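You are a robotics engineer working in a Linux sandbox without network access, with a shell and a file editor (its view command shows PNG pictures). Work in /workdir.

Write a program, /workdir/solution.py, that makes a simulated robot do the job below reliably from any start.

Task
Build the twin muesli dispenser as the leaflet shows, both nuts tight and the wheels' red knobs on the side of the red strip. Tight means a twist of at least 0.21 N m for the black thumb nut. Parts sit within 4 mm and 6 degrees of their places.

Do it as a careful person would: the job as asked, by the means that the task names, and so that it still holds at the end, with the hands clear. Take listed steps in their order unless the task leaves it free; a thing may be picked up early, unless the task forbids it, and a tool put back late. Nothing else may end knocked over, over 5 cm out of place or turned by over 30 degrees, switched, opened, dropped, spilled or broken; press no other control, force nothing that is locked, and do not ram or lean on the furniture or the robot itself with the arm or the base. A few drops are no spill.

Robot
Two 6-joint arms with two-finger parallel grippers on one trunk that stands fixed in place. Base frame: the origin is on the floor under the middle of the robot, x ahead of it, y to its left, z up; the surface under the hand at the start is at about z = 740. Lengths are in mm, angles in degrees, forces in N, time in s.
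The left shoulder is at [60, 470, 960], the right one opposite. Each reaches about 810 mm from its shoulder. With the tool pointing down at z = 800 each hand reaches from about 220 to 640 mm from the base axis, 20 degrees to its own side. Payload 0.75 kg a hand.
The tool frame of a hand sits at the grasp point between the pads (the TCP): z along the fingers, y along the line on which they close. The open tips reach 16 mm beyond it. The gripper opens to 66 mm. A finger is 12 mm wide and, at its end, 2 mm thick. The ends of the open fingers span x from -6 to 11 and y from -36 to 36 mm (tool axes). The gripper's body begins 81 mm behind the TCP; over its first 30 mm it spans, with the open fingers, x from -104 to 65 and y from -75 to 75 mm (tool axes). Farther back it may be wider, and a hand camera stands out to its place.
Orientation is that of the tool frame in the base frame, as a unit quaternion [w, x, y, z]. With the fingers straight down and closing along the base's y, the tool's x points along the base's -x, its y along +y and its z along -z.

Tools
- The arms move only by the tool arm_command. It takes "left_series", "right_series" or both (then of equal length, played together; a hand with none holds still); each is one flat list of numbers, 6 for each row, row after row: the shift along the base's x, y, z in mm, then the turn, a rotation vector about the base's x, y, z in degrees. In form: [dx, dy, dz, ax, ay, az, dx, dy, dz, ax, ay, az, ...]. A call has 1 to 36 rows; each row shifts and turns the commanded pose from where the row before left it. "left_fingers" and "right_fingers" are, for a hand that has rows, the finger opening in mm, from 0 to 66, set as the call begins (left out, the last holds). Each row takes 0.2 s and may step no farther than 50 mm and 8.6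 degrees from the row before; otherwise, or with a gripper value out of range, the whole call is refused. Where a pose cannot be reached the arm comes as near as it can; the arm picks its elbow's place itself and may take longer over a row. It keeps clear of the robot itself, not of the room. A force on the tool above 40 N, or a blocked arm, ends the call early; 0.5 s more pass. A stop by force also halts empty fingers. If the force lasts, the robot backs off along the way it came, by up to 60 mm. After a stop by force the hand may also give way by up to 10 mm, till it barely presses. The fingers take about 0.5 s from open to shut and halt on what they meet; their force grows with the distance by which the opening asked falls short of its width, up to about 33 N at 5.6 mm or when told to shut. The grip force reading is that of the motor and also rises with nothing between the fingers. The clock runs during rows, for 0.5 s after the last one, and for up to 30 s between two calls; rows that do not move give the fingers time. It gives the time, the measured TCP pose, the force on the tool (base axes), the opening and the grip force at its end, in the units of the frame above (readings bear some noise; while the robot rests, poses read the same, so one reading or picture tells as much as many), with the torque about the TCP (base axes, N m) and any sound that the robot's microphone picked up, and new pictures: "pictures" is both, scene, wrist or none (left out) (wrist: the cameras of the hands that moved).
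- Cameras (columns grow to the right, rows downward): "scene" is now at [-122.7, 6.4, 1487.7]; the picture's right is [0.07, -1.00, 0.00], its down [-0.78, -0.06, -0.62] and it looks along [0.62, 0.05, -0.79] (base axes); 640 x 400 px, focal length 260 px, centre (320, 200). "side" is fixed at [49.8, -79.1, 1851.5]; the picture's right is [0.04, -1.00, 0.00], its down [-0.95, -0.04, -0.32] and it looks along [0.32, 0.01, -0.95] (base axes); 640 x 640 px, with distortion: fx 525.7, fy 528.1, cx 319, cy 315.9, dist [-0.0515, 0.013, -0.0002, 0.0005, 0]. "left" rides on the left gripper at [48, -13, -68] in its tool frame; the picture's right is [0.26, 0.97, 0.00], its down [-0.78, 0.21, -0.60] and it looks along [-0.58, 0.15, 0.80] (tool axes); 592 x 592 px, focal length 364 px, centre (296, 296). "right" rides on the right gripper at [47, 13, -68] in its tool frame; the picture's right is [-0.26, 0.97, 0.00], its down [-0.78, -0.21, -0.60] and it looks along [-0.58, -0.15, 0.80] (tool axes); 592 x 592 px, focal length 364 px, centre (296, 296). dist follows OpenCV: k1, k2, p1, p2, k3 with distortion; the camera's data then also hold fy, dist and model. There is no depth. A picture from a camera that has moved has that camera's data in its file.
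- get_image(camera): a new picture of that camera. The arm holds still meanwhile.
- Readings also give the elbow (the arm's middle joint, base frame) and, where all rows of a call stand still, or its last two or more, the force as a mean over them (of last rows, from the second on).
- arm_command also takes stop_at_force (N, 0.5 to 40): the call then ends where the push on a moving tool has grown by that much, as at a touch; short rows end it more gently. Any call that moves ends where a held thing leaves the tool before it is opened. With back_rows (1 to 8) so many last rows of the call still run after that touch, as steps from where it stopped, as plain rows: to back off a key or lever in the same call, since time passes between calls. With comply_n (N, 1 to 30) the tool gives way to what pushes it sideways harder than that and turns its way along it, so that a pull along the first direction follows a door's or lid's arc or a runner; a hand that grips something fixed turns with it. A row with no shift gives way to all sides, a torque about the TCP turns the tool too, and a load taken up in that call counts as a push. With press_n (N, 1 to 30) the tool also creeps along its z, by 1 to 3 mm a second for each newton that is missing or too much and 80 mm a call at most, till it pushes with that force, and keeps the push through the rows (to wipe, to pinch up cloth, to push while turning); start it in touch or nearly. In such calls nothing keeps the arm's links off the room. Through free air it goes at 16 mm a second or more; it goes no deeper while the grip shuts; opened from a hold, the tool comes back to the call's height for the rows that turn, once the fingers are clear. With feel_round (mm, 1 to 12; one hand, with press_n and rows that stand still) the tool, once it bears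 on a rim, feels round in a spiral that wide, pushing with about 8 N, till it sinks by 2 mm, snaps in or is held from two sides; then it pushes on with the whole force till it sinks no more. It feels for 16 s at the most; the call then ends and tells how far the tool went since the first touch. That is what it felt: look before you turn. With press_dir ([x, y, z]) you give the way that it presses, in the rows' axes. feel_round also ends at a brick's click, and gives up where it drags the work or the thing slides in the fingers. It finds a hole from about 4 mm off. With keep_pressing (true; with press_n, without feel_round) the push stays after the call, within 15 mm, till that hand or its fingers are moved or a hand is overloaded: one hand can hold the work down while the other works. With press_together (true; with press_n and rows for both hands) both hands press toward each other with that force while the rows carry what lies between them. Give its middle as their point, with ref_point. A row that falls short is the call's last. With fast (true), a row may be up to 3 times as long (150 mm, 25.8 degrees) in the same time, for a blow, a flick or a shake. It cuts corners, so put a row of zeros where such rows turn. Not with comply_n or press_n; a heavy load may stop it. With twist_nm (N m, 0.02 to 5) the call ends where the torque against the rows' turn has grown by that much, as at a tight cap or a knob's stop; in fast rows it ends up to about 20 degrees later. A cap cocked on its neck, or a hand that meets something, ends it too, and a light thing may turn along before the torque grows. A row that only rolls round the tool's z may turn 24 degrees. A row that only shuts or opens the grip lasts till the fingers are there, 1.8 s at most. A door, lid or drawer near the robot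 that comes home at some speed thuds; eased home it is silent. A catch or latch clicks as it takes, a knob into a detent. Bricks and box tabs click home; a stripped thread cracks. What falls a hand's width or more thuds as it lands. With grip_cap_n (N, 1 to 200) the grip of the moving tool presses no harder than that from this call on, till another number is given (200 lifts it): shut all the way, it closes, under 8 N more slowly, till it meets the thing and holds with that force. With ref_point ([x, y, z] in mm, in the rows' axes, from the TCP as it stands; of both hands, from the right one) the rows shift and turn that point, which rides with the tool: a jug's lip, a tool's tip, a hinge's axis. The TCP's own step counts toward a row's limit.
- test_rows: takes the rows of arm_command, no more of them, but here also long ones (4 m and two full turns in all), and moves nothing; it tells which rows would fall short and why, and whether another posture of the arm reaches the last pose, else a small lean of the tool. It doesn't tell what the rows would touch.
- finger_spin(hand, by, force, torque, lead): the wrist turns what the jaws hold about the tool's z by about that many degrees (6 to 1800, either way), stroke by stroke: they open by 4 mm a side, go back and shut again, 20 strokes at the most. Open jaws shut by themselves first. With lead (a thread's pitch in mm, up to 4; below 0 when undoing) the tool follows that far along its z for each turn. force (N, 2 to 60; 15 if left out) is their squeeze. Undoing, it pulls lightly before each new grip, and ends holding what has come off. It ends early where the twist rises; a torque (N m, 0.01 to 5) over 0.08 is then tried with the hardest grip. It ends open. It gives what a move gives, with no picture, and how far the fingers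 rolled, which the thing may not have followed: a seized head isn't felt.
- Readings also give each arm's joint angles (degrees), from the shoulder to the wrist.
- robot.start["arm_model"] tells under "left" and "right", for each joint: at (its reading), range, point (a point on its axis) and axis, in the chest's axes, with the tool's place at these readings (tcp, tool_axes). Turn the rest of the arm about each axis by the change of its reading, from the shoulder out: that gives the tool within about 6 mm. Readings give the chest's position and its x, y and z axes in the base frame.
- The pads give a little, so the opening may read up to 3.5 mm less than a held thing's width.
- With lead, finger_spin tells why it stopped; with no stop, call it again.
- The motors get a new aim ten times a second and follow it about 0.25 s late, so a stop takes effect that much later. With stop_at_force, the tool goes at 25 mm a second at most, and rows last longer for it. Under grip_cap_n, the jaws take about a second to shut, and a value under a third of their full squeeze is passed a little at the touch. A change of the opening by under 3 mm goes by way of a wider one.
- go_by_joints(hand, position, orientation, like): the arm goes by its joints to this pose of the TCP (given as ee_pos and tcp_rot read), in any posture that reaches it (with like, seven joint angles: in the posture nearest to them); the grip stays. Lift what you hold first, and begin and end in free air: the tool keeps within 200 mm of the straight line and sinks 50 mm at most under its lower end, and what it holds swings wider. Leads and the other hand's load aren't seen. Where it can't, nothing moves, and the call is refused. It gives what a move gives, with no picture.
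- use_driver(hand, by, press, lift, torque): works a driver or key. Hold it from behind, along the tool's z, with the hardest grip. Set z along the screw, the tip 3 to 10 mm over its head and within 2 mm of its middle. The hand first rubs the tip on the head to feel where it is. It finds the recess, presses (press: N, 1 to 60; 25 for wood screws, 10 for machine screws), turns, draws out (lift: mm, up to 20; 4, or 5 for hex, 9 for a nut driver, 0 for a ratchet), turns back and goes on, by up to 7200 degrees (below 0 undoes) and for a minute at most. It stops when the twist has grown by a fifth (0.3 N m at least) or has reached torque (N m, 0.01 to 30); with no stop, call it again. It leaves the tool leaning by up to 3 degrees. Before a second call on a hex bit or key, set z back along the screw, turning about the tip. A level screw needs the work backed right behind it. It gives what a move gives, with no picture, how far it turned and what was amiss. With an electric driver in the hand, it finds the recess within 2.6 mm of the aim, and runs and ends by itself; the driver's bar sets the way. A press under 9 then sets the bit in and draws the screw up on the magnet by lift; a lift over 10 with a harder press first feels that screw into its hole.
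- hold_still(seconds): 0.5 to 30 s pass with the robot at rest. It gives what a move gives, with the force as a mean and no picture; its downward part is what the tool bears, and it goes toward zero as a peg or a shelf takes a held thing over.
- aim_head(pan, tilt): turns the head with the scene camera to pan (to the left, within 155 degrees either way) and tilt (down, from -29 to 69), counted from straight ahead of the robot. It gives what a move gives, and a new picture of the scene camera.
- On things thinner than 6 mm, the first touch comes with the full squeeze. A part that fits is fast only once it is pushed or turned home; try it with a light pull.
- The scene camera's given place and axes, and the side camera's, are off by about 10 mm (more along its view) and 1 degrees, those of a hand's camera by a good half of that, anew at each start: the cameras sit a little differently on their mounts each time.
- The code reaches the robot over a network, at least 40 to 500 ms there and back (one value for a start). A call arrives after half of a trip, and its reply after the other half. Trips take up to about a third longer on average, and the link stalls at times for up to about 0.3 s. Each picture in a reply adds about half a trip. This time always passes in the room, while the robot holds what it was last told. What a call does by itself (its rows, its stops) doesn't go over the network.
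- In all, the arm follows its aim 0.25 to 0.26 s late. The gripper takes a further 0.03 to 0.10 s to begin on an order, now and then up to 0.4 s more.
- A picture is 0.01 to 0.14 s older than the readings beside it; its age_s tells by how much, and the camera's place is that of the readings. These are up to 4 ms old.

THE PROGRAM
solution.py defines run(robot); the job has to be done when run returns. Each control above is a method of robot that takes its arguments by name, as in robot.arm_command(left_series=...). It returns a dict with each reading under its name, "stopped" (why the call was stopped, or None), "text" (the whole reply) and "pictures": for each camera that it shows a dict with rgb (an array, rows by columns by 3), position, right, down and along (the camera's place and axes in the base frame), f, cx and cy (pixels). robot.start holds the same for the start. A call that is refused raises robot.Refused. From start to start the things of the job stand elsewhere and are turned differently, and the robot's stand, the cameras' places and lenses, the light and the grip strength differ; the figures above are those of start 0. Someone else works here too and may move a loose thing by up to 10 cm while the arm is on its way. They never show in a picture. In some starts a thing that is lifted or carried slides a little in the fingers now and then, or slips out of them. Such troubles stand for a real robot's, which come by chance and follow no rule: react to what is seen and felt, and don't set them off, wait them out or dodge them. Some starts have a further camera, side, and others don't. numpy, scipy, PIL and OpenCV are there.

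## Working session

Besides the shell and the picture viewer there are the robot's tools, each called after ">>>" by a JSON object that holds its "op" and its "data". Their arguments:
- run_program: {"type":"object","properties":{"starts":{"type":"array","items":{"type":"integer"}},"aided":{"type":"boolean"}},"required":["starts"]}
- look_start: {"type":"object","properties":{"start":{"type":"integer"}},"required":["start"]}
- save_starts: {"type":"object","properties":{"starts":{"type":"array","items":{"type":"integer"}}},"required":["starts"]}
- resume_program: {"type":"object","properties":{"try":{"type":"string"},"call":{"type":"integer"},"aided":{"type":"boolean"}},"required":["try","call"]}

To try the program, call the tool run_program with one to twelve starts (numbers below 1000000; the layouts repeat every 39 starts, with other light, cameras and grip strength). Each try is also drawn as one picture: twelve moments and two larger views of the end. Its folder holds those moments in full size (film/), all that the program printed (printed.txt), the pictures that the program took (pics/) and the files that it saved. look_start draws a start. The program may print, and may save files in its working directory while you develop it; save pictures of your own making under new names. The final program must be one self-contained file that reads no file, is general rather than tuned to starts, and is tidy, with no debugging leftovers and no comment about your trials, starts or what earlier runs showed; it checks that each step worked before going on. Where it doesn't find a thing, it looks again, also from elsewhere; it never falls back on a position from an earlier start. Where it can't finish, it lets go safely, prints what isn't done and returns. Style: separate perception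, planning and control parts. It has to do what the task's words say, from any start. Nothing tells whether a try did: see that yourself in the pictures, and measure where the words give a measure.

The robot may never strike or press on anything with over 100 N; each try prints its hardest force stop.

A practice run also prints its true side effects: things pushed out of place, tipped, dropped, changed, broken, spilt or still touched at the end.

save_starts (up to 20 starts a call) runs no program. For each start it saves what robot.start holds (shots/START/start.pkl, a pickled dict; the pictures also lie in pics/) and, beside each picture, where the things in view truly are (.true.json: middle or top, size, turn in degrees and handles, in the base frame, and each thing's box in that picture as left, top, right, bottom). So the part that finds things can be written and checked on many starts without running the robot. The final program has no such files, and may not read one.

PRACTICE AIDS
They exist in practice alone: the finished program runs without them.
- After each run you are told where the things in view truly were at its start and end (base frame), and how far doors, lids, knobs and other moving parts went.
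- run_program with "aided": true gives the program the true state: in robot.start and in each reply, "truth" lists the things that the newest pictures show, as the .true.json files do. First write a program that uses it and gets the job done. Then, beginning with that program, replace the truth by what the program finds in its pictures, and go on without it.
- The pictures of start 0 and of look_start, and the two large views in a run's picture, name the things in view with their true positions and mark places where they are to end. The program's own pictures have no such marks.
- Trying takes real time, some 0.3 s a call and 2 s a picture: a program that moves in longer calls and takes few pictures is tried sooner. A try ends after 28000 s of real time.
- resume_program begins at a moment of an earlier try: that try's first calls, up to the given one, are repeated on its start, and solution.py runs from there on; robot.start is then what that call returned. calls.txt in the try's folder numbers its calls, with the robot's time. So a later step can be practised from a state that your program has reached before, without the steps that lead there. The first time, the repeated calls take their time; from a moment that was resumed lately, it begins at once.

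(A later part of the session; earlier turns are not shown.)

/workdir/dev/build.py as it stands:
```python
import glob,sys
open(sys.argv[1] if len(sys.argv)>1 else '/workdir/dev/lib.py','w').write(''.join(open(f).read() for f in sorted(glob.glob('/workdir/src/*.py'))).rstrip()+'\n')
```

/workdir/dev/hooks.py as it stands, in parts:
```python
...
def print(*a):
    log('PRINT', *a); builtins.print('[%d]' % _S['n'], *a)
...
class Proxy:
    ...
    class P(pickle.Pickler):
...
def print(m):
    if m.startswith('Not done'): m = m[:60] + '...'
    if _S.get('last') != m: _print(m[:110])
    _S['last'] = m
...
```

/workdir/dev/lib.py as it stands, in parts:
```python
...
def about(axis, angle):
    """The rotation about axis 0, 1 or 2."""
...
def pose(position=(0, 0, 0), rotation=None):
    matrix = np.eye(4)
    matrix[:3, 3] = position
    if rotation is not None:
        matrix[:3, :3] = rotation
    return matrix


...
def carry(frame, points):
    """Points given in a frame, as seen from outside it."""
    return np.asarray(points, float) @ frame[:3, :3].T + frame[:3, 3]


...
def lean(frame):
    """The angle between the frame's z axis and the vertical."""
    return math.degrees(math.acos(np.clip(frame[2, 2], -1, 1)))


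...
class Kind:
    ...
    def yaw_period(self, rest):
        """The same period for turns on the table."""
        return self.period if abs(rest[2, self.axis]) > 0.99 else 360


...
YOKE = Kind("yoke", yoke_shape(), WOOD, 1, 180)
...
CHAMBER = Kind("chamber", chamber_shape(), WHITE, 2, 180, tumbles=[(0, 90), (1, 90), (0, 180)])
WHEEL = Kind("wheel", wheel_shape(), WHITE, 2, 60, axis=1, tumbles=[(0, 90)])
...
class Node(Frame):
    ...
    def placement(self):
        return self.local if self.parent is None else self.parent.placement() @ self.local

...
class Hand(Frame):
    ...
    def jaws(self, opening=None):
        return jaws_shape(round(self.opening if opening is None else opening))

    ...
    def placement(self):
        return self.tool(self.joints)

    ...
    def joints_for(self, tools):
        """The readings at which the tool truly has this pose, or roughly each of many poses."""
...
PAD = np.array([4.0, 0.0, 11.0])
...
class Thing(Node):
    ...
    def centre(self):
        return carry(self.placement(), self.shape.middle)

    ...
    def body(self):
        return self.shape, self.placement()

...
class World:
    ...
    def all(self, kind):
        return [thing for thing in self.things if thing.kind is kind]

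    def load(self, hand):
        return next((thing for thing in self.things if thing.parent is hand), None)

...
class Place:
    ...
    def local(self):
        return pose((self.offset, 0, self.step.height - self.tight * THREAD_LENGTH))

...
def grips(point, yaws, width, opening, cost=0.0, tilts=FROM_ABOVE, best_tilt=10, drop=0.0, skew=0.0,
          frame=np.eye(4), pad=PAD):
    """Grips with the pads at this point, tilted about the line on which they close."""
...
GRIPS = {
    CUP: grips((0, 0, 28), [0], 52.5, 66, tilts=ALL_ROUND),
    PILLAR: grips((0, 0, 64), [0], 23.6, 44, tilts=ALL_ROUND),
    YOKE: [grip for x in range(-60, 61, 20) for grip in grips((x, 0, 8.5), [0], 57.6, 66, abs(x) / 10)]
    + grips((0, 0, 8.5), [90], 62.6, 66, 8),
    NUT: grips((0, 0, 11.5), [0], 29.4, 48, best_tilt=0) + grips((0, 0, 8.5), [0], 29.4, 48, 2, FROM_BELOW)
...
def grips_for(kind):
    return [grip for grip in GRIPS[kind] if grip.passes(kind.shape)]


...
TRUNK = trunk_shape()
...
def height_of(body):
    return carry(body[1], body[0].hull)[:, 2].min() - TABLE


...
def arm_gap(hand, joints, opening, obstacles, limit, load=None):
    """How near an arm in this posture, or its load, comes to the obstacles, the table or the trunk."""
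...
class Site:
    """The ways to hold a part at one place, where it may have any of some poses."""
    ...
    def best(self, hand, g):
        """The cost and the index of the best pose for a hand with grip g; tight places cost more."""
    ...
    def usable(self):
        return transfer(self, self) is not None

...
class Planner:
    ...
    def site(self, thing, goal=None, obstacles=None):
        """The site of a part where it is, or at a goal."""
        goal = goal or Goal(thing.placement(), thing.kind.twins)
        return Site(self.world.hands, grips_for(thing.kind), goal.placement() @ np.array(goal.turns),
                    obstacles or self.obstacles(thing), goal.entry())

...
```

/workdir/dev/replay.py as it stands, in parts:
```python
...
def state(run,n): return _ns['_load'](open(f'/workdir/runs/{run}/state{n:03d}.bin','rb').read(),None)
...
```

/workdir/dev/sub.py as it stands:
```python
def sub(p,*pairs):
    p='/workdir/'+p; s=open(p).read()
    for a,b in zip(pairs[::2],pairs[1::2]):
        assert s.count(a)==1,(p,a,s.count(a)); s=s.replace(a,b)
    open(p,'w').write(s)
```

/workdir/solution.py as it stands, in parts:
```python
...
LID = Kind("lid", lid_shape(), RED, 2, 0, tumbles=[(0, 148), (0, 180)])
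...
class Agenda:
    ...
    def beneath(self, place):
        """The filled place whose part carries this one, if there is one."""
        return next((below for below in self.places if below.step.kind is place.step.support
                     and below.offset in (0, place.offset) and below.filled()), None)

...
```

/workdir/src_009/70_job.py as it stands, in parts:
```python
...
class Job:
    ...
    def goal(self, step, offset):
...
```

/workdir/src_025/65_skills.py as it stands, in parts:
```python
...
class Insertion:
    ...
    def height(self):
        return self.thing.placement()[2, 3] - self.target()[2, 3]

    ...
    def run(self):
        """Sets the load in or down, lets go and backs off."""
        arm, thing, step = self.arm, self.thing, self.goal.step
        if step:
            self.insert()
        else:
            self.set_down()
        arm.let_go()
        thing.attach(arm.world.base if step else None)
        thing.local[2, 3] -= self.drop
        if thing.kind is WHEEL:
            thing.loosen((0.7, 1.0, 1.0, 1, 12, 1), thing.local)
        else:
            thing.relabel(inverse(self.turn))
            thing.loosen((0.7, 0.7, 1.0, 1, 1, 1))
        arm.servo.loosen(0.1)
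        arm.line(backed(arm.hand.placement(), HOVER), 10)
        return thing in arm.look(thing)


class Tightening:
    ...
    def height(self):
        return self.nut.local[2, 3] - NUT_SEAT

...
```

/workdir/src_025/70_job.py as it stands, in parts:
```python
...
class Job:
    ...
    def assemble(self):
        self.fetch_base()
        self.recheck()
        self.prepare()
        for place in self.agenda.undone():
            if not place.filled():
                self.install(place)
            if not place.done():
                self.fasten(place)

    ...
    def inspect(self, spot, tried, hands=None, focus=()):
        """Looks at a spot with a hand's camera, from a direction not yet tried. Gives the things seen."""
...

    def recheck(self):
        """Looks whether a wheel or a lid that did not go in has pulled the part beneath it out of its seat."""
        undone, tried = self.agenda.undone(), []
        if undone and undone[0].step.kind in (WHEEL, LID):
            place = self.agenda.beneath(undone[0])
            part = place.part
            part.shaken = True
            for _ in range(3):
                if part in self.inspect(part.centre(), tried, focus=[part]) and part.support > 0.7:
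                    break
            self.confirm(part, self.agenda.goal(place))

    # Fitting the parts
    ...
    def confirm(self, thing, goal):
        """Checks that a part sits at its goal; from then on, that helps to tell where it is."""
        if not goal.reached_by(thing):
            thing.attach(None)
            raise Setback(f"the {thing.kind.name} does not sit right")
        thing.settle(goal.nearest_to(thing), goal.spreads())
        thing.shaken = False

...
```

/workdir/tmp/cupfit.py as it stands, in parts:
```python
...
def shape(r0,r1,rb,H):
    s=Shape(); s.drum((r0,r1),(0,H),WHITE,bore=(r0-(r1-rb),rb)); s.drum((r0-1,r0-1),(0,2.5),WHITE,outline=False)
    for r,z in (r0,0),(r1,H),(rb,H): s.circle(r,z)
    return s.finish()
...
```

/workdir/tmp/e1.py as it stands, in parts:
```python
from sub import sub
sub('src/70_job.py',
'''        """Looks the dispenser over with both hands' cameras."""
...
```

```bash
cd /workdir; for r in 131 127 149 88; do echo == $r; grep -E "PICK wheel|PRESS wheel|PLACED wheel|PRINT|PREPARE|HAUL|EXC" runs/025_start$r/log.txt | cut -c1-170; done; for r in 71 110 166 362 92 102 141 120; do echo == $r; grep -E "PICK wheel|PRESS wheel|PLACED wheel" runs/025_start$r/log.txt | cut -c1-100 | tail -8; done; grep -c "dispenser is built" tmp/w1.txt; grep -v "dispenser is built\|  wheel" tmp/w1.txt | cut -c1-100
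```

```text
== 131
[12 50s] HAUL [524.9 -15.5] 88.1 remote 674 None [([523.0, -14.0, 801.0], 88.0)]
[12 50s] PREPARE ('nut', array([638.3, -74. , 748.5]), array([ 450., -250.,  740.])) 1s
[25 93s] PREPARE ('wheel', array([641.7, 180.5, 758.7]), array([441.3, 355. , 758.7])) 21s
[27 127s] PICK wheel left [641.4 181.  758.6] lean 60 tilt 31 drop 0 q [-29.3  45.2  72.6  -1.2  31.8  74.5]
[32 141s] PRINT Setback: the left arm was stopped (stopped in row 10 (left hand): the held thing left the tool; the commanded 
[40 165s] HAUL [525.1 -15.1] 88.1 remote 673 None [([523.0, -14.0, 801.0], 88.0)]
[40 165s] PREPARE None 1s
[327 1107s] PICK wheel right [ 358.2 -345.6  758.5] lean 0 tilt 0 drop 0 q [ 15.5   8.4 129.5   2.   42.2 113.5]
[336 1133s]   PRESS wheel to 48.2  -> h 49.2 [49.2 49.2]
[337 1136s]   PRESS wheel to -2.5  -> h 0.6 [0.5 0.6]
[339 1141s] PLACED wheel  [ 0.5 -0.3  0.9 46.6 -1.6 -0. ]
[339 1141s] PRINT Setback: there is no way to take the wheel to its place.
[344 1162s] PREPARE None 0s
[349 1183s] PREPARE None 0s
[354 1203s] PREPARE None 0s
[359 1224s] PREPARE None 0s
[364 1245s] PREPARE None 0s
[369 1266s] PREPARE None 0s
[374 1286s] PREPARE None 0s
[375 1292s] PRINT Not done: the wheel at +50 mm along the base, the hopper at ...
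== 127
[14 59s] HAUL [520.4 -74.1] 120.2 remote 663 None [([519.0, -77.0, 801.0], 120.0)]
[14 59s] PREPARE ('wheel', array([ 574.9, -489.9,  758.7]), array([ 500. , -490. ,  758.7])) 18s
[16 86s] PICK wheel right [ 575.  -489.8  758.7] lean 0 tilt 0 drop 0 q [ 0.2 35.4 83.9 -2.5 60.6 33. ]
[25 107s]   PRESS wheel to -1.5  -> h -0.0 
[27 111s] PLACED wheel table [ 1.1 -0.4  0.4 -0.1 -0.8 -0.1]
[27 111s] PREPARE None 1s
[351 1015s] PICK wheel right [ 500.  -499.9  758.4] lean 0 tilt 25 drop 22 q [  5.3  30.6  98.2 -32.7  56.8 113.6]
[359 1035s]   PRESS wheel to 48.2  -> h 49.9 [50.  49.9]
[360 1037s]   PRESS wheel to 22.0  -> h 17.1 [17.  17.3]
[363 1045s] PLACED wheel  [ 0.6 -0.1 -3.9 12.6  6.3  0.1]
[363 1045s] PRINT Setback: the wheel does not sit right.
[368 1065s] PREPARE None 0s
[368 1065s] PRINT Setback: there is no way to take the wheel to its place.
[373 1084s] PREPARE ('lid', array([440.9, 336.4, 755.5]), array([350., -50., 740.])) 4s
[386 1123s] PREPARE None 0s
[388 1134s] PICK wheel right [ 551.3 -113.1  871.2] lean 74 tilt 47 drop 15 q [ 19.6  51.2  48.3  45.2  71.7 -14.7]
[396 1151s]   PRESS wheel to 48.2  -> h 48.0 [47.9 48.1]
[397 1154s]   PRESS wheel to 15.0  -> h 14.3 [14.3 14.3]
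[399 1158s] PLACED wheel  [-0.6  1.  -0.5 62.7 37.3  0.6]
[401 1167s] PICK wheel left [397.7 164.3 758.7] lean 0 tilt 18 drop 0 q [-32.6  46.7  64.5 -18.   80.1   5.6]
[409 1187s]   PRESS wheel to 48.2  -> h 47.0 [47. 47.]
[410 1191s]   PRESS wheel to -2.5  -> h 0.4 [0.3 0.5]
[412 1195s] PLACED wheel  [  0.3  -0.9   0.3 -25.6 -15.3   0.3]
[477 1394s] PRINT The dispenser is built.
== 149
[12 54s] HAUL [426.1 -44.9] 84.4 remote 628 None [([429.0, -42.0, 801.0], 85.0)]
[12 54s] PREPARE ('wheel', array([597.2, 193.9, 758.5]), array([466.3, 280. , 758.7])) 8s
[13 66s] PRINT Setback: there is no way to take the wheel to its place.
[17 85s] HAUL [427.4 -45. ] 84.3 remote 629 None [([429.0, -42.0, 801.0], 85.0)]
[17 85s] PREPARE ('wheel', array([661.4, 167.1, 758.7]), array([375. , 210. , 758.7])) 7s
[19 101s] PICK wheel left [661.4 167.  758.7] lean 0 tilt 42 drop 0 q [-24.4  51.3  67.6  -8.6  20.8  -9.5]
[26 122s]   PRESS wheel to -1.5  -> h 0.2 
[28 127s] PLACED wheel table [0.3 0.3 0.8 0.5 1.5 0.2]
[28 127s] PREPARE None 1s
[297 938s] PICK wheel right [ 408.2 -464.5  758.5] lean 0 tilt 18 drop 0 q [-16.5  17.1 119.2  20.5  53.1 103.4]
[305 961s]   PRESS wheel to 48.2  -> h 49.7 [49.8 49.6]
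[306 964s]   PRESS wheel to -2.5  -> h -0.3 [-0.4 -0.2]
[308 969s] PLACED wheel  [ 0.4 -0.1  0.1 28.5 -1.6  0.4]
[310 978s] PICK wheel left [376.  198.7 758.7] lean 59 tilt 14 drop 0 q [-51.   23.3 108.1  18.   43.   27. ]
[319 1002s]   PRESS wheel to 48.2  -> h 49.8 [49.9 49.7]
[320 1006s]   PRESS wheel to -2.5  -> h -0.3 [-0.2 -0.3]
[322 1011s] PLACED wheel  [ 0.7 -0.4  0.1 11.8 -0.8  0.3]
[376 1182s] PRINT The dispenser is built.
== 88
[14 61s] HAUL [518.6 -74.5] 120.2 remote 661 None [([519.0, -77.0, 801.0], 120.0)]
[14 61s] PREPARE ('wheel', array([ 572.3, -489.8,  758.7]), array([ 500. , -490. ,  758.7])) 17s
[16 86s] PICK wheel right [ 572.5 -489.7  758.7] lean 0 tilt 0 drop 0 q [ 0.6 35.1 84.2 -2.7 60.8 33.7]
[25 110s]   PRESS wheel to -1.5  -> h 0.9 
[27 115s] PLACED wheel table [-0.4  0.3  0.2 -0.3 -0.3  0.3]
[27 115s] PREPARE None 1s
[88 303s] PRINT Setback: the left arm was stopped (stopped in row 8 (left hand): the held thing left the tool; the commanded p
[96 328s] PREPARE None 1s
[382 1241s] PICK wheel right [ 499.9 -499.5  758.5] lean 0 tilt 25 drop 22 q [  5.6  30.9  97.4 -32.2  57.3 113. ]
[389 1262s]   PRESS wheel to 48.2  -> h 45.9 [45.7 46.1]
[390 1265s]   PRESS wheel to 22.0  -> h 21.7 [21.6 21.8]
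[392 1270s] PLACED wheel  [-0.5 -0.4 -0.1 -7.2 -2.7  0.5]
[394 1280s] PRINT Setback: the wheel is not where it was.
[403 1318s] PREPARE None 0s
[405 1328s] PICK wheel left [332.6 144.5 758.6] lean 0 tilt 0 drop 0 q [-47.6  31.6  90.5  -3.   58.  -15.5]
[413 1350s]   PRESS wheel to 48.2  -> h 47.1 [47.  47.1]
[414 1354s]   PRESS wheel to -2.5  -> h 0.1 [0.1 0.2]
[416 1359s] PLACED wheel  [ -1.7  -1.8   0.5 -42.  -24.    0. ]
[482 1581s] PRINT The dispenser is built.
== 71
[302 908s] PICK wheel right [ 409.1 -463.5  758.5] lean 0 tilt 18 drop 0 q [-16.6  17.2 119.4  20.7 
[311 932s]   PRESS wheel to 48.2  -> h 47.7 [47.7 47.8]
[312 935s]   PRESS wheel to -2.5  -> h -0.7 [-0.8 -0.7]
[314 940s] PLACED wheel  [ 1.4  0.4 -1.5 32.9 -5.1 -0.1]
[316 949s] PICK wheel left [475.7 298.5 758.8] lean 0 tilt 0 drop 0 q [-27.   31.8  89.9   1.4  59.5
[323 968s]   PRESS wheel to 48.2  -> h 48.3 [48.3 48.3]
[324 972s]   PRESS wheel to -2.5  -> h 0.1 [0.1 0.1]
[326 976s] PLACED wheel  [ -0.3  -1.2  -0.6 -29.5   2.4  -0.5]
== 110
[314 1020s] PICK wheel right [ 409.5 -465.1  758.6] lean 0 tilt 18 drop 0 q [-16.7  17.  119.3  20.6
[321 1041s]   PRESS wheel to 48.2  -> h 49.7 [49.9 49.5]
[322 1045s]   PRESS wheel to -2.5  -> h -0.9 [-1.  -0.9]
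[324 1050s] PLACED wheel  [-0.7  0.2 -0.6 28.2 -1.3  0.2]
[326 1059s] PICK wheel left [474.9 276.8 758.8] lean 1 tilt 1 drop 0 q [-24.7  37.6  79.9   0.6  63.
[336 1086s]   PRESS wheel to 48.2  -> h 48.3 [48.4 48.2]
[337 1090s]   PRESS wheel to -2.5  -> h -1.0 [-0.9 -1.1]
[339 1096s] PLACED wheel  [  1.1  -1.9   1.2 -33.6   3.1   1.3]
== 166
[329 1048s] PICK wheel right [ 500.8 -499.8  758.5] lean 0 tilt 25 drop 22 q [  5.4  30.9  97.5 -31.
[338 1072s]   PRESS wheel to 48.2  -> h 49.9 [49.9 50. ]
[339 1074s]   PRESS wheel to 22.0  -> h 23.5 [23.6 23.5]
[341 1079s] PLACED wheel  [-0.1  0.2  0.4 -6.9 -2.8  0.1]
[343 1089s] PICK wheel left [398.  165.9 758.7] lean 0 tilt 18 drop 0 q [-32.4  46.9  64.4 -18.   80
[350 1109s]   PRESS wheel to 48.2  -> h 47.6 [47.6 47.6]
[351 1112s]   PRESS wheel to -2.5  -> h 0.5 [0.4 0.7]
[353 1117s] PLACED wheel  [  0.8  -0.2   0.1 -25.6 -13.9  -0.4]
== 362
[366 1281s]   PRESS wheel to 48.2  -> h 52.5 [52.4 52.6]
[371 1298s]   PRESS wheel to 48.2 circles -> h 50.5 [50.5 50.4]
[372 1302s]   PRESS wheel to -2.5  -> h 0.9 [0.8 1.1]
[374 1307s] PLACED wheel  [ 0.  -0.4  1.2 45.2 -5.5  0.2]
[376 1316s] PICK wheel left [383.  325.  758.8] lean 0 tilt 5 drop 0 q [-24.8  19.3 113.    1.4  41.
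[384 1341s]   PRESS wheel to 48.2  -> h 51.8 [52.  51.7]
[385 1345s]   PRESS wheel to -2.5  -> h 0.9 [1.  0.9]
[387 1350s] PLACED wheel  [ -0.6   0.3   1.2 -47.3   7.2  -0.1]
== 92
[330 1136s] PICK wheel right [ 359.1 -344.8  758.4] lean 0 tilt 0 drop 0 q [ 15.    8.7 129.5   2.1 
[338 1161s]   PRESS wheel to 48.2  -> h 49.2 [49.2 49.2]
[339 1165s]   PRESS wheel to -2.5  -> h 0.9 [0.9 1. ]
[341 1170s] PLACED wheel  [-0.  -0.4  1.  46.9 -1.2  0.8]
[343 1180s] PICK wheel left [475.6 349.4 758.6] lean 1 tilt 10 drop 15 q [-15.4  27.6  98.4 -10.8  4
[350 1200s]   PRESS wheel to 48.2  -> h 48.1 [48.2 48.1]
[351 1203s]   PRESS wheel to 15.0  -> h 15.1 [15.1 15.1]
[353 1209s] PLACED wheel  [ -0.1  -0.5  -0.1 -35.3   1.4  -1.5]
== 102
[304 961s] PICK wheel right [ 353.  -202.5  758.6] lean 60 tilt 18 drop 0 q [  56.4   23.9  107.5  -
[312 986s]   PRESS wheel to 48.2  -> h 47.8 [47.8 47.8]
[313 989s]   PRESS wheel to -2.5  -> h -0.1 [-0.2 -0.1]
[315 994s] PLACED wheel  [ -0.1   0.3   0.1  62.7 -32.3   0.2]
[317 1004s] PICK wheel left [404.6 442.  758.6] lean 0 tilt 5 drop 0 q [ -7.8  15.1 119.6  -6.9  42.
[325 1028s]   PRESS wheel to 48.2  -> h 51.6 [51.7 51.4]
[326 1031s]   PRESS wheel to -2.5  -> h 1.1 [1.1 1. ]
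[328 1036s] PLACED wheel  [ -0.6  -0.5   0.3 -42.3  21.4  -0. ]
== 141
[299 894s] PICK wheel right [ 354.  -203.   758.6] lean 60 tilt 18 drop 0 q [  56.5   24.2  107.2  -
[308 919s]   PRESS wheel to 48.2  -> h 50.1 [50.1 50. ]
[309 922s]   PRESS wheel to -2.5  -> h 0.1 [0.1 0.1]
[311 927s] PLACED wheel  [  0.    1.1  -0.4  68.9 -36.   -0.1]
[313 937s] PICK wheel left [406.  441.8 758.6] lean 0 tilt 10 drop 0 q [ -3.9  15.3 119.9 -14.2  42.
[325 967s]   PRESS wheel to 48.2  -> h 45.5 [45.4 45.7]
[326 971s]   PRESS wheel to -2.5  -> h -0.0 [-0.1  0. ]
[328 975s] PLACED wheel  [  0.1  -0.8  -0.1 -26.4  13.6   0.1]
== 120
[309 960s] PICK wheel left [326.7 155.5 758.5] lean 0 tilt 20 drop 0 q [-31.7  21.1 113.  -28.5  47.
[318 987s]   PRESS wheel to 48.2  -> h 48.3 [48.2 48.3]
[319 991s]   PRESS wheel to -2.5  -> h 0.2 [-0.   0.4]
[321 996s] PLACED wheel  [ 0.1 -0.1  0.3 -7.8  0.5 -0.3]
[323 1006s] PICK wheel right [ 591.7 -280.4  758.6] lean 0 tilt 18 drop 15 q [ 27.2  49.3  59.7 -17.
[332 1034s]   PRESS wheel to 48.2  -> h 46.2 [46.3 46.1]
[333 1037s]   PRESS wheel to 15.0  -> h 14.3 [14.3 14.3]
[335 1042s] PLACED wheel  [ -0.9  -0.1  -0.4 -10.4  -0.2   0. ]
30
 0 calls 492 sim 1015 cpu 10 s0/288 s0/288 
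 1 calls 498 sim 1057 cpu 12 s0/288 s0/288 
 2 calls 495 sim 1029 cpu 13 s0/288 s0/288 
 4 calls 495 sim 1039 cpu 11 s0/288 s0/288 
 5 calls 536 sim 1104 cpu 11 Rcha s0/288 s8/152 
 6 calls 515 sim 1071 cpu 9 s0/288 s8/168 
 7 calls 494 sim 1026 cpu 9 s0/288 s0/288 
 8 calls 514 sim 1054 cpu 11 s8/160 s0/288 
 9 calls 514 sim 1076 cpu 23 Rnut s0/288 s0/288 
12 calls 497 sim 1051 cpu 50 s0/288 s0/288 
15 calls 531 sim 1105 cpu 79 Rnut Rcha s0/288 s0/288 
17 calls 550 sim 1145 cpu 89 Rnut Rwhe Rwhe s0/288 s0/288 
19 calls 512 sim 1061 cpu 40 Rnut s0/288 s0/288 
20 calls 494 sim 1028 cpu 16 s0/288 s0/288 
21 calls 516 sim 1068 cpu 23 Rwhe s0/288 s0/288 
22 calls 494 sim 1031 cpu 25 s0/288 s0/288 
23 calls 494 sim 1033 cpu 13 s0/288 s0/288 
25 calls 566 sim 1126 cpu 18 Rwhe s0/288 s16/112 
26 calls 494 sim 1036 cpu 16 s0/288 s0/288 
27 calls 534 sim 1119 cpu 31 Rnut Rwhe s0/288 s0/288 
28 calls 494 sim 1037 cpu 16 s0/288 s0/288 
29 calls 494 sim 1035 cpu 15 s0/288 s0/288 
30 calls 536 sim 1103 cpu 20 Rwhe s8/152 s0/288 
31 calls 496 sim 1047 cpu 17 s0/288 s0/288 
33 calls 538 sim 1108 cpu 15 s16/128 s0/288 
34 calls 496 sim 1040 cpu 11 s0/288 s0/288 
35 calls 495 sim 1033 cpu 11 s0/288 s0/288 
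36 calls 496 sim 1041 cpu 12 s0/288 s0/288 
37 calls 492 sim 1017 cpu 11 s0/288 s0/288 
38 calls 531 sim 1111 cpu 13 s0/288 s8/144 
```

```bash
cd /workdir/dev; ls ../runs/025_start131/state* | tr '\n' ' ' | sed 's/..\/runs\/025_start131\///g'; cat > t_131.py <<'EOF'
from replay import *
for n in 40,339:
    job=state('025_start131',n);W,P=job.world,job.planner
    w=max(W.all(WHEEL),key=lambda t:t.centre()[0]);print(n,w.centre(),carry(w.placement(),(0,-46,0)))
    for obst in None,[(TRUNK,np.eye(4))]:
        S=P.site(w,None,obst)
        for h in W.hands:
            st=S.strains[h].min(1);ok=np.where(np.isfinite(st))[0];print(h.name,len(ok),len(S.grips))
            for g in ok[np.argsort(st[ok])][:10]:
                i=S.strains[h][g].argmin();T=S.stations[g,i,0];gr=S.grips[g]
                gaps={t.kind.name:round(float(min(arm_gap(h,h.joints_for(x),gr.opening,[t.body()],12) for x in S.stations[g,i]))) for t in W.things if t is not w}
                print('   y %.0f tilt %.0f strain %.0f'%(carry(gr.tool,PAD)[1],180-lean(T),st[g]),S.best(h,g)[0],'h %.1f'%height_of((h.jaws(gr.opening),T)),{k:v for k,v in gaps.items() if v<5})
        if n==339: break
EOF
OMP_NUM_THREADS=1 PYTHONPATH=.:$PYTHONPATH python t_131.py
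```

```text
state000.bin state032.bin state040.bin state052.bin state065.bin state077.bin state092.bin state114.bin state127.bin state190.bin state206.bin state296.bin state312.bin state325.bin state339.bin state344.bin state349.bin state354.bin state359.bin state364.bin state369.bin state374.bin 40 [655.64  55.3  758.64] [662.22  19.91 758.64]
left 4 264
   y 12 tilt 62 strain 13 inf h -10.7 {'leaflet': -9, 'base': -28, 'yoke': -9, 'cup': -9, 'pillar': -9, 'nut': -9, 'chamber': -9, 'wheel': -9, 'hopper': -9, 'lid': -9}
   y 12 tilt 62 strain 14 inf h -11.0 {'leaflet': -7, 'base': -25, 'yoke': -7, 'cup': -7, 'pillar': -7, 'nut': -7, 'chamber': -7, 'wheel': -7, 'hopper': -7, 'lid': -7}
   y -10 tilt 62 strain 20 inf h -10.7 {'leaflet': -9, 'base': -14, 'yoke': -9, 'cup': -9, 'pillar': -9, 'nut': -9, 'chamber': -9, 'wheel': -9, 'hopper': -9, 'lid': -9}
   y 12 tilt 61 strain 21 inf h -10.4 {'leaflet': -4, 'base': -12, 'yoke': -4, 'cup': -4, 'pillar': -4, 'nut': -4, 'chamber': -4, 'wheel': -4, 'hopper': -4, 'lid': -4}
right 0 264
left 4 264
   y 12 tilt 62 strain 13 inf h -10.7 {'leaflet': -9, 'base': -28, 'yoke': -9, 'cup': -9, 'pillar': -9, 'nut': -9, 'chamber': -9, 'wheel': -9, 'hopper': -9, 'lid': -9}
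   y 12 tilt 62 strain 14 inf h -11.0 {'leaflet': -7, 'base': -25, 'yoke': -7, 'cup': -7, 'pillar': -7, 'nut': -7, 'chamber': -7, 'wheel': -7, 'hopper': -7, 'lid': -7}
   y -10 tilt 62 strain 20 inf h -10.7 {'leaflet': -9, 'base': -14, 'yoke': -9, 'cup': -9, 'pillar': -9, 'nut': -9, 'chamber': -9, 'wheel': -9, 'hopper': -9, 'lid': -9}
   y 12 tilt 61 strain 21 inf h -10.4 {'leaflet': -4, 'base': -12, 'yoke': -4, 'cup': -4, 'pillar': -4, 'nut': -4, 'chamber': -4, 'wheel': -4, 'hopper': -4, 'lid': -4}
right 0 264
339 [656.44  55.59 758.56] [663.04  20.2  758.46]
left 3 264
   y 12 tilt 62 strain 13 inf h -10.6 {'leaflet': -8, 'base': -29, 'yoke': -29, 'cup': -8, 'pillar': -8, 'nut': -8, 'chamber': -8, 'wheel': -8, 'hopper': -8, 'lid': -8}
   y 12 tilt 62 strain 14 inf h -11.0 {'leaflet': -6, 'base': -25, 'yoke': -28, 'cup': -6, 'pillar': -6, 'nut': -6, 'chamber': -6, 'wheel': -6, 'hopper': -6, 'lid': -6}
   y -10 tilt 62 strain 21 inf h -10.7 {'leaflet': -8, 'base': -14, 'yoke': -33, 'cup': -11, 'pillar': -8, 'nut': -8, 'chamber': -8, 'wheel': -8, 'hopper': -8, 'lid': -8}
right 0 264
```

View /workdir/runs/025_start131/film.png

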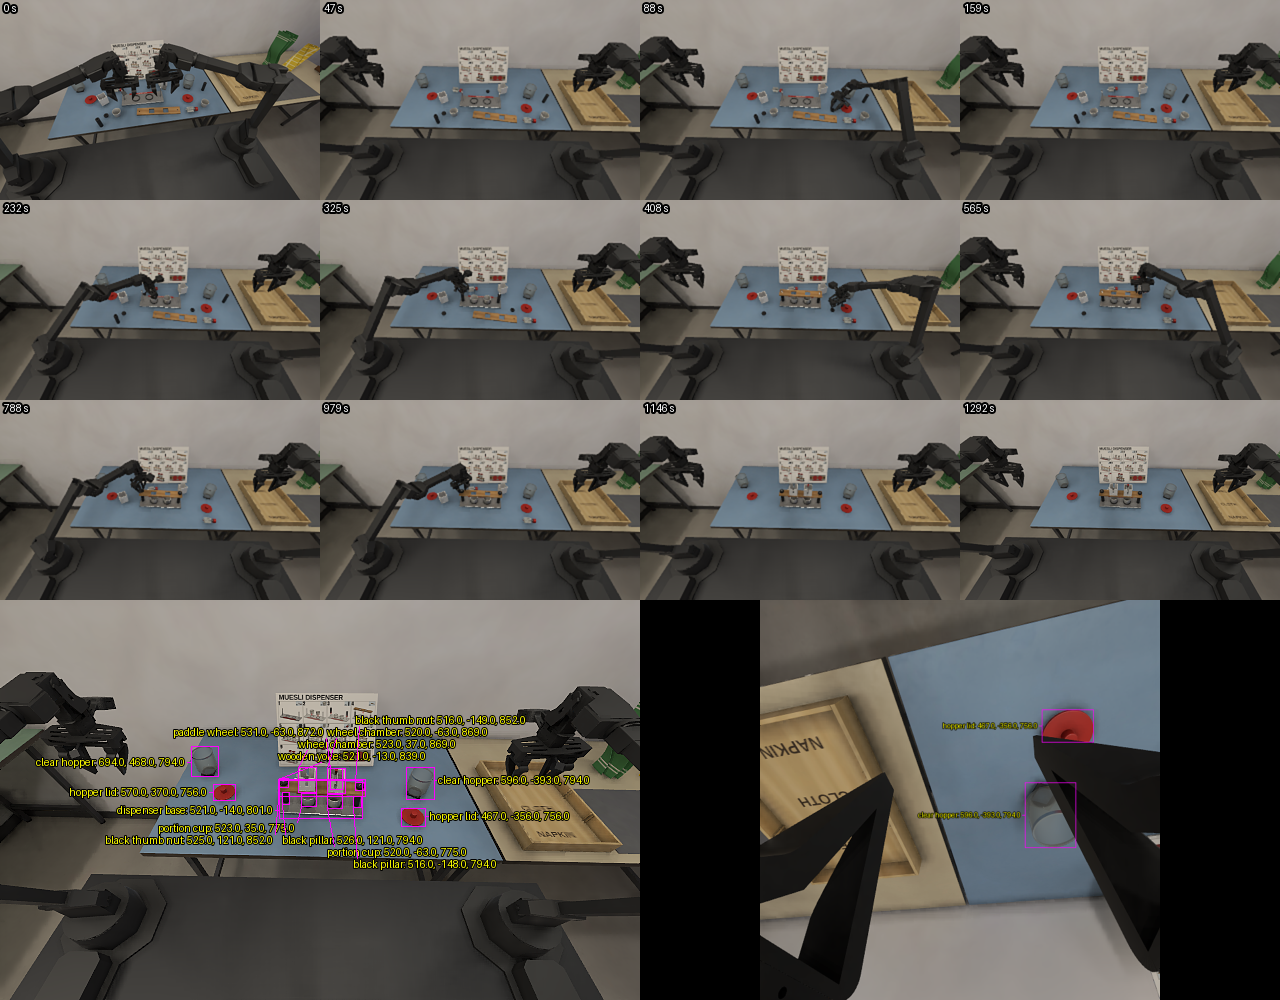

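```bash
cd /workdir/dev; sed -n '/def route/,$p' ../src/55_planner.py; grep -E "^\[(2[6-9]|3[0-9]) " ../runs/025_start131/log.txt | cut -c1-260; cat > t_131.py <<'EOF'
from replay import *
job=state('025_start131',32);W,P=job.world,job.planner
h=W.hands[0];w=W.load(h);print(w.centre(),h.placement(),h.joints)
EOF
OMP_NUM_THREADS=1 PYTHONPATH=.:$PYTHONPATH python t_131.py
```

```text
    def route(self, hand, end, opening):
        """Postures that lead clear of everything from the present one to the end; None if none are found."""
        start, load, obstacles = hand.joints, self.world.load(hand), self.obstacles()

        def gap(joints):
            return arm_gap(hand, joints, opening, obstacles, 22, load)

        ends = [(hand.tool(joints)[:3, 3], gap(joints) - 3) for joints in (start, end)]
        least_room = min(-8, hand.linkage.room(start) - 1)

        def free(path):
            for a, b in zip(path, path[1:]):
                count = math.ceil(np.abs((b - a) * (10, 10, 9, 4, 4, 3)).sum() / 22)
                for joints in self.random.permutation(np.linspace(a, b, count + 1)[1:]):
                    place = hand.tool(joints)[:3, 3]
                    needed = min(22, *(near + 0.15 * np.linalg.norm(place - point) for point, near in ends))
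                    if hand.linkage.room(joints) < least_room or gap(joints) < needed:
                        return False
            return True

        def raised(joints, angle):
            joints = joints + angle * np.array([0, -1, 0.2, 0, 0.8, 0])
            return np.clip(joints, hand.linkage.LOWEST, hand.linkage.HIGHEST)

        if free([start, end]):
            return [end]
        angles = sorted(itertools.product((0, 5, 10, 16, 24, 34), repeat=2), key=lambda two: 3 * max(two) + sum(two))
        for first, last in angles[1:]:
            path = [start, raised(start, first), raised(end, last), end]
            if free(path):
                return path[1:]
        for _ in range(150):
            vias = [raised(joints + self.random.normal(0, (7, 5, 12, 12, 12, 15)), self.random.uniform(0, 35))
                    for joints in (start, end)]
            if free([start, *vias, end]):
                return [*vias, end]
        return None


[27 127s]  look l hop 1.00/243/1 bas 0.82/200/3 cha 0.58/219/1 whe 0.76/123/5 lid 0.85/100/0  F[-5.  3. -1.] op 46.2  0.3s
[27 127s] PICK wheel left [641.4 181.  758.6] lean 60 tilt 31 drop 0 q [-29.3  45.2  72.6  -1.2  31.8  74.5]
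[28 130s]  look l cha 0.72/225/1 bas 0.88/169/1 whe 0.69/118/4 hop 1.01/113/0 lid 0.88/69/0 pil 0.54/34/0  togo[ 11.8  -7.6 -23.1  -0.1   0.1   0.1] F[ 3. -1. -2.] op 46.2  0.2s
[29 132s]  look l cha 0.77/193/0 bas 0.73/148/0 whe 0.61/107/2 hop 1.02/80/0 lid 0.87/28/0 pil 0.62/21/0  togo[ 0.6  0.3 -0.3  0.1  0.   0.2] F[ 0.  0. -1.] op 46.2  0.2s
[31 137s]  look l *whe 0.72/94/5 cha 0.60/228/0 hop 1.04/114/1 pil 0.53/37/0 bas 0.78/18/1  inhand[ 0.3  0.2  1.5  2.1  2.2 -0.6] F[-4.  3. -1.] op 28.4  0.4s
[32 141s] TEXT arm_command stopped in row 10 (left hand): the held thing left the tool; the commanded pose is now the measured one | stopped: stopped in row 10 (left hand): the held thing left the tool; the commanded pose is now the measured one
[32 141s] PRINT Setback: the left arm was stopped (stopped in row 10 (left hand): the held thing left the tool; the commanded 
[32 141s] STATE clear_hands
[36 150s] GLIMPSE ['wheel [662.  54. 759.] 0']
[36 150s]   TRUE [('paddle wheel', [653.0, 56.0, 758.0], 10.0, 60), ('paddle wheel', [356.0, -345.0, 758.0], -4.0, 0)]
[37 154s]  look l bas 0.84/780/1 yok 0.90/264/0 hop 0.94/267/0 cha 0.81/185/0 cup 0.77/32/0 pil 0.53/22/1 cha 0.94/16/0 whe 0.76/113/0  togo[ 242.   -92.5 -216.4  -10.1   28.2  -19.1] F[-2.  1. -2.] op 65.7  0.8s
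[587.83 237.6  906.17] [[  0.05   0.94   0.34 584.3 ]
 [  0.97   0.05  -0.26 200.72]
 [ -0.26   0.34  -0.9  920.75]
 [  0.     0.     0.     1.  ]] [-24.94  33.38  71.35  -7.56  51.66  68.44]
```

```bash
cd /workdir/dev; cat > /tmp/e3.py <<'EOF'
from sub import sub
sub('src/65_skills.py','''        thing.local[2, 3] -= self.drop
''','''        if self.drop:
            thing.local[2, 3] -= self.height()
''')
EOF
PYTHONPATH=.:$PYTHONPATH python /tmp/e3.py; cd ..; python dev/build.py; cd dev; cat > t_reach2.py <<'EOF'
from replay import *
job=state('025_start131',40);W,P=job.world,job.planner
h=W.hands[0]
for kind in [k for k in GRIPS if len(sys.argv)<2 or k.name in sys.argv[1:]]:
    for r,rest in enumerate(kind.rests):
        out=[]
        for yaw in np.arange(0,min(kind.yaw_period(rest) or 1,360),15 if kind in(WHEEL,CHAMBER,YOKE) and r==0 else 30):
            lo,hi=500,860
            while hi-lo>6:
                d=(lo+hi)/2;mid=carry(rest,kind.shape.middle)*(1,1,0)
                T=pose((60+d,470,740),about(2,yaw))@pose(-mid)@rest
                ok=Site([h],grips_for(kind),T@np.array(kind.twins),[]).usable()
                lo,hi=(d,hi) if ok else (lo,d)
            out.append(int(lo))
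        print(kind.name,r,out,flush=True)
EOF
export OMP_NUM_THREADS=1; (PYTHONPATH=.:$PYTHONPATH timeout 400 python t_reach2.py cup pillar yoke nut lid > ../tmp/r1.txt &); PYTHONPATH=.:$PYTHONPATH timeout 400 python t_reach2.py wheel chamber hopper; sleep 5; cat ../tmp/r1.txt
```

```text
chamber 0 [764, 770, 741, 725, 736, 753, 747, 753, 736, 725, 741, 770]
chamber 1 [606, 635, 696, 708, 696, 635, 606, 696, 753, 770, 753, 696]
chamber 2 [713, 708, 640, 595, 651, 741, 736, 741, 657, 595, 640, 708]
chamber 3 [708, 719, 708, 725, 708, 719]
wheel 0 [696, 691, 691, 691, 730, 753, 758, 753, 730, 691, 691, 691, 696, 708, 730, 736, 758, 770, 770, 770, 758, 736, 730, 708]
wheel 1 [730, 747]
hopper 0 [747, 747, 747]
hopper 1 [646, 663, 758, 781, 758, 663, 646, 753, 792, 798, 792, 753]
hopper 2 [764, 747, 747]
cup 0 [741]
cup 1 [696, 713, 730, 736, 730, 713, 696, 713, 747, 747, 747, 713]
cup 2 [736]
pillar 0 [758]
pillar 1 [629, 674, 736, 758, 741, 674, 629, 674, 736, 758, 741, 674]
yoke 0 [781, 781, 753, 702, 702, 725, 725, 725, 702, 702, 753, 781]
nut 0 [736]
nut 1 [663, 663, 719, 730, 719, 663, 663, 696, 736, 736, 736, 696]
nut 2 [730]
lid 0 [741]
lid 1 [500, 500, 500, 500, 500, 500, 500, 500, 500, 500, 500, 500]
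lid 2 [500]
```

```bash
cd /workdir/dev; for r in 88 127 362 131; do grep -B1 -E "PLACED chamber" ../runs/025_start$r/log.txt | grep -v "^--" | tail -n +5 | head -4 | cut -c1-150; done; cat > /tmp/e4.py <<'EOF'
from sub import sub
sub('src/70_job.py','''        """Looks whether a wheel or a lid that did not go in has pulled the part beneath it out of its seat."""
        undone, tried = self.agenda.undone(), []
        if undone and undone[0].step.kind in (WHEEL, LID):
            place = self.agenda.beneath(undone[0])
            part = place.part
            part.shaken = True
            for _ in range(3):
                if part in self.inspect(part.centre(), tried, focus=[part]) and part.support > 0.7:
                    break
            self.confirm(part, self.agenda.goal(place))
''','''        """Looks whether a wheel that did not go in has pulled its chamber out of the yoke."""
        undone, tried = self.agenda.undone(), []
        if undone and undone[0].step.kind is WHEEL:
            place = self.agenda.beneath(undone[0])
            chamber = place.part
            chamber.shaken = True
            for _ in range(3):
                if chamber in self.inspect(chamber.centre(), tried, focus=[chamber]) and chamber.support > 0.7:
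                    break
            self.confirm(chamber, self.agenda.goal(place))
''','def recheck(self)','def check_chamber(self)','self.recheck()','self.check_chamber()')
EOF
PYTHONPATH=.:$PYTHONPATH python /tmp/e4.py; cd ..; python dev/build.py; python dev/build.py solution.py; diff solution_022.py solution.py; awk 'length>120' solution.py | wc -l; python -m pyflakes solution.py 2>&1 | head; grep -nE "open\(|pickle|truth|TODO|debug" solution.py; cd dev; export OMP_NUM_THREADS=1; (PYTHONPATH=.:$PYTHONPATH python t_mock.py drop=wheel:0 3 10 drop=lid:0 4 > ../tmp/m1.txt 2>&1 &); PYTHONPATH=.:$PYTHONPATH python t_mock.py drop=wheel:1 24 32 drop=chamber:1 7; sleep 10; cat ../tmp/m1.txt
```

```text
[403 1318s]  look r bas 0.76/307/3 yok 0.81/226/2 cha 0.91/283/1 cha 0.89/319/1 hop 0.99/246/2 whe 0.85/140/1  F[-6. -5. -4.] op 66.0  0.4s
[403 1318s] PLACED chamber  [ 0.4 -0.2  0.1 -0.3  0.2 -0. ]
[368 1065s]  look r bas 0.76/334/3 yok 0.85/230/2 cha 0.91/254/2 whe 0.78/95/2 hop 0.77/140/0 whe 0.74/29/1  F[-2. -0. -0.] op 65.9  0.2s
[368 1065s] PLACED chamber  [-0.2 -0.8  0.2 -0.3  0.2 -0. ]
[373 1084s]  look r bas 0.74/334/4 yok 0.83/241/3 cha 0.91/252/2 whe 0.78/98/1 hop 0.79/150/0 whe 0.75/24/0  F[4. 2. 2.] op 65.9  0.3s
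[373 1084s] PLACED chamber  [-0.2 -0.7  0.2 -0.3  0.2 -0. ]
[357 1250s]  look r bas 0.78/270/6 yok 0.75/208/6 cha 0.93/266/2 lid 0.70/158/2 whe 0.73/40/2 hop 0.85/30/0  togo[ -22.7  -98.2 -309.8   -9.6   18.6  
[357 1250s] PLACED chamber  [ 0.3 -0.7  0.4  0.  -1.   0. ]
[344 1162s]  look r bas 0.75/205/1 yok 0.80/171/4 cha 0.91/281/6 cha 0.90/268/4 hop 1.01/205/1 whe 0.73/87/0 lid 0.66/72/0  F[6. 4. 3.] op 66.0  0.2s
[344 1162s] PLACED chamber  [-0.3  0.1  0.3  0.   0.5  0.2]
[349 1183s]  look r bas 0.75/205/1 yok 0.81/171/4 cha 0.92/284/3 cha 0.89/267/3 hop 1.00/205/0 whe 0.78/84/0 lid 0.68/72/0  F[4. 4. 2.] op 66.0  0.2s
[349 1183s] PLACED chamber  [-0.3  0.2  0.3  0.   0.4  0.2]
1226a1227
>     A shaken one may have been pulled out of its seat in the dispenser.
1233c1234
<         self.located = self.sure = self.lost = False
---
>         self.located = self.sure = self.lost = self.shaken = False
1254a1256,1257
>         elif self.shaken:
>             self.loosen((5, 5, 7, 7, 7, 4))
1598a1602,1606
>     def beneath(self, place):
>         """The filled place whose part carries this one, if there is one."""
>         return next((below for below in self.places if below.step.kind is place.step.support
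>                      and below.offset in (0, place.offset) and below.filled()), None)
> 
1600c1608
<         step = place.step
---
>         step, below = place.step, self.beneath(place)
1602,1604c1610,1611
<         for below in self.places:
<             if below.step.kind is step.support and below.offset in (0, place.offset) and below.filled():
<                 return Goal(inverse(below.local()) @ place.local(), turns, step, below.part)
---
>         if below:
>             return Goal(inverse(below.local()) @ place.local(), turns, step, below.part)
1663,1664c1670,1673
<     WHEEL: [grip for roll in range(0, 60, 15) for drop in (0, 15)
<             for grip in grips((0, -46, 0), pair(90), 29.0, 46, drop / 5, drop=drop, frame=spun(1, roll))]
---
>     WHEEL: [grip for roll in range(0, 60, 15)
>             for y, drop, cost, tilts in ((-46, 0, 0, FROM_ABOVE), (-50, 0, 1.5, (-10, 0, 5, 10)),
>                                          (-50, 15, 4.5, (-20, -10, 10, 15, 20)), (-50, 22, 8, (20, 25, 30)))
>             for grip in grips((0, y, 0), pair(90), 29.0, 46, cost, tilts, drop=drop, frame=spun(1, roll))]
1761,1762c1770,1771
<         opening, tools, gap = self.grips[g].opening, self.stations[g, index], 12.0
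<         if height_of((hand.jaws(opening), tools[0])) < 1:
---
>         grip, tools, gap, shut_gap = self.grips[g], self.stations[g, index], 12.0, 6.0
>         if height_of((hand.jaws(grip.opening), tools[0])) < 1:
1765c1774
<             gap = arm_gap(hand, hand.joints_for(tool), opening, self.obstacles, gap)
---
>             gap = arm_gap(hand, hand.joints_for(tool), grip.opening, self.obstacles, gap)
1768c1777,1779
<         return ((12 - gap) / 6) ** 2
---
>         for obstacle in self.obstacles:
>             shut_gap = gap_between((hand.jaws(grip.width), tools[0]), obstacle, shut_gap)
>         return ((12 - gap) / 6) ** 2 + (6 - shut_gap) ** 2 / 2
2379c2390,2391
<         thing.local[2, 3] -= self.drop
---
>         if self.drop:
>             thing.local[2, 3] -= self.height()
2489a2502
>         self.check_chamber()
2637a2651,2662
>     def check_chamber(self):
>         """Looks whether a wheel that did not go in has pulled its chamber out of the yoke."""
>         undone, tried = self.agenda.undone(), []
>         if undone and undone[0].step.kind is WHEEL:
>             place = self.agenda.beneath(undone[0])
>             chamber = place.part
>             chamber.shaken = True
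>             for _ in range(3):
>                 if chamber in self.inspect(chamber.centre(), tried, focus=[chamber]) and chamber.support > 0.7:
>                     break
>             self.confirm(chamber, self.agenda.goal(place))
> 
2731a2757
>         thing.shaken = False
0
python3.13: No module named pyflakes
24 calls 551 sim 1163 cpu 37 s0/288 s0/288 
     Setback: the right arm was stopped (the held thing left the tool). Rwhe 
     The dispenser is built.
32 calls 535 sim 1113 cpu 42 
     Setback: the left arm was stopped (the held thing left the tool). Rwhe s0/288 s0/288 
     The dispenser is built.
 7 calls 545 sim 1146 cpu 19 s0/288 s0/288 
     Setback: the left arm was stopped (the held thing left the tool). Rcha 
     The dispenser is built.
 3 calls 526 sim 1107 cpu 22 s0/288 s0/288 
     Setback: the left arm was stopped (the held thing left the tool). 
     The dispenser is built.
10 calls 581 sim 1166 cpu 44 
     Setback: the right arm was stopped (the held thing left the tool). s8/120 s8/168 
     The dispenser is built.
 4 calls 523 sim 1108 cpu 19 s0/288 s0/288 
     Setback: the left arm was stopped (the held thing left the tool). 
     The dispenser is built.
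```

```bash
cd /workdir; cp solution.py solution_026.py; rm -rf src_026; cp -r src src_026; python -c "import solution"; tail -5 solution.py
```

```text
        arm.look(nut)


def run(robot):
    Job(robot).run()
```

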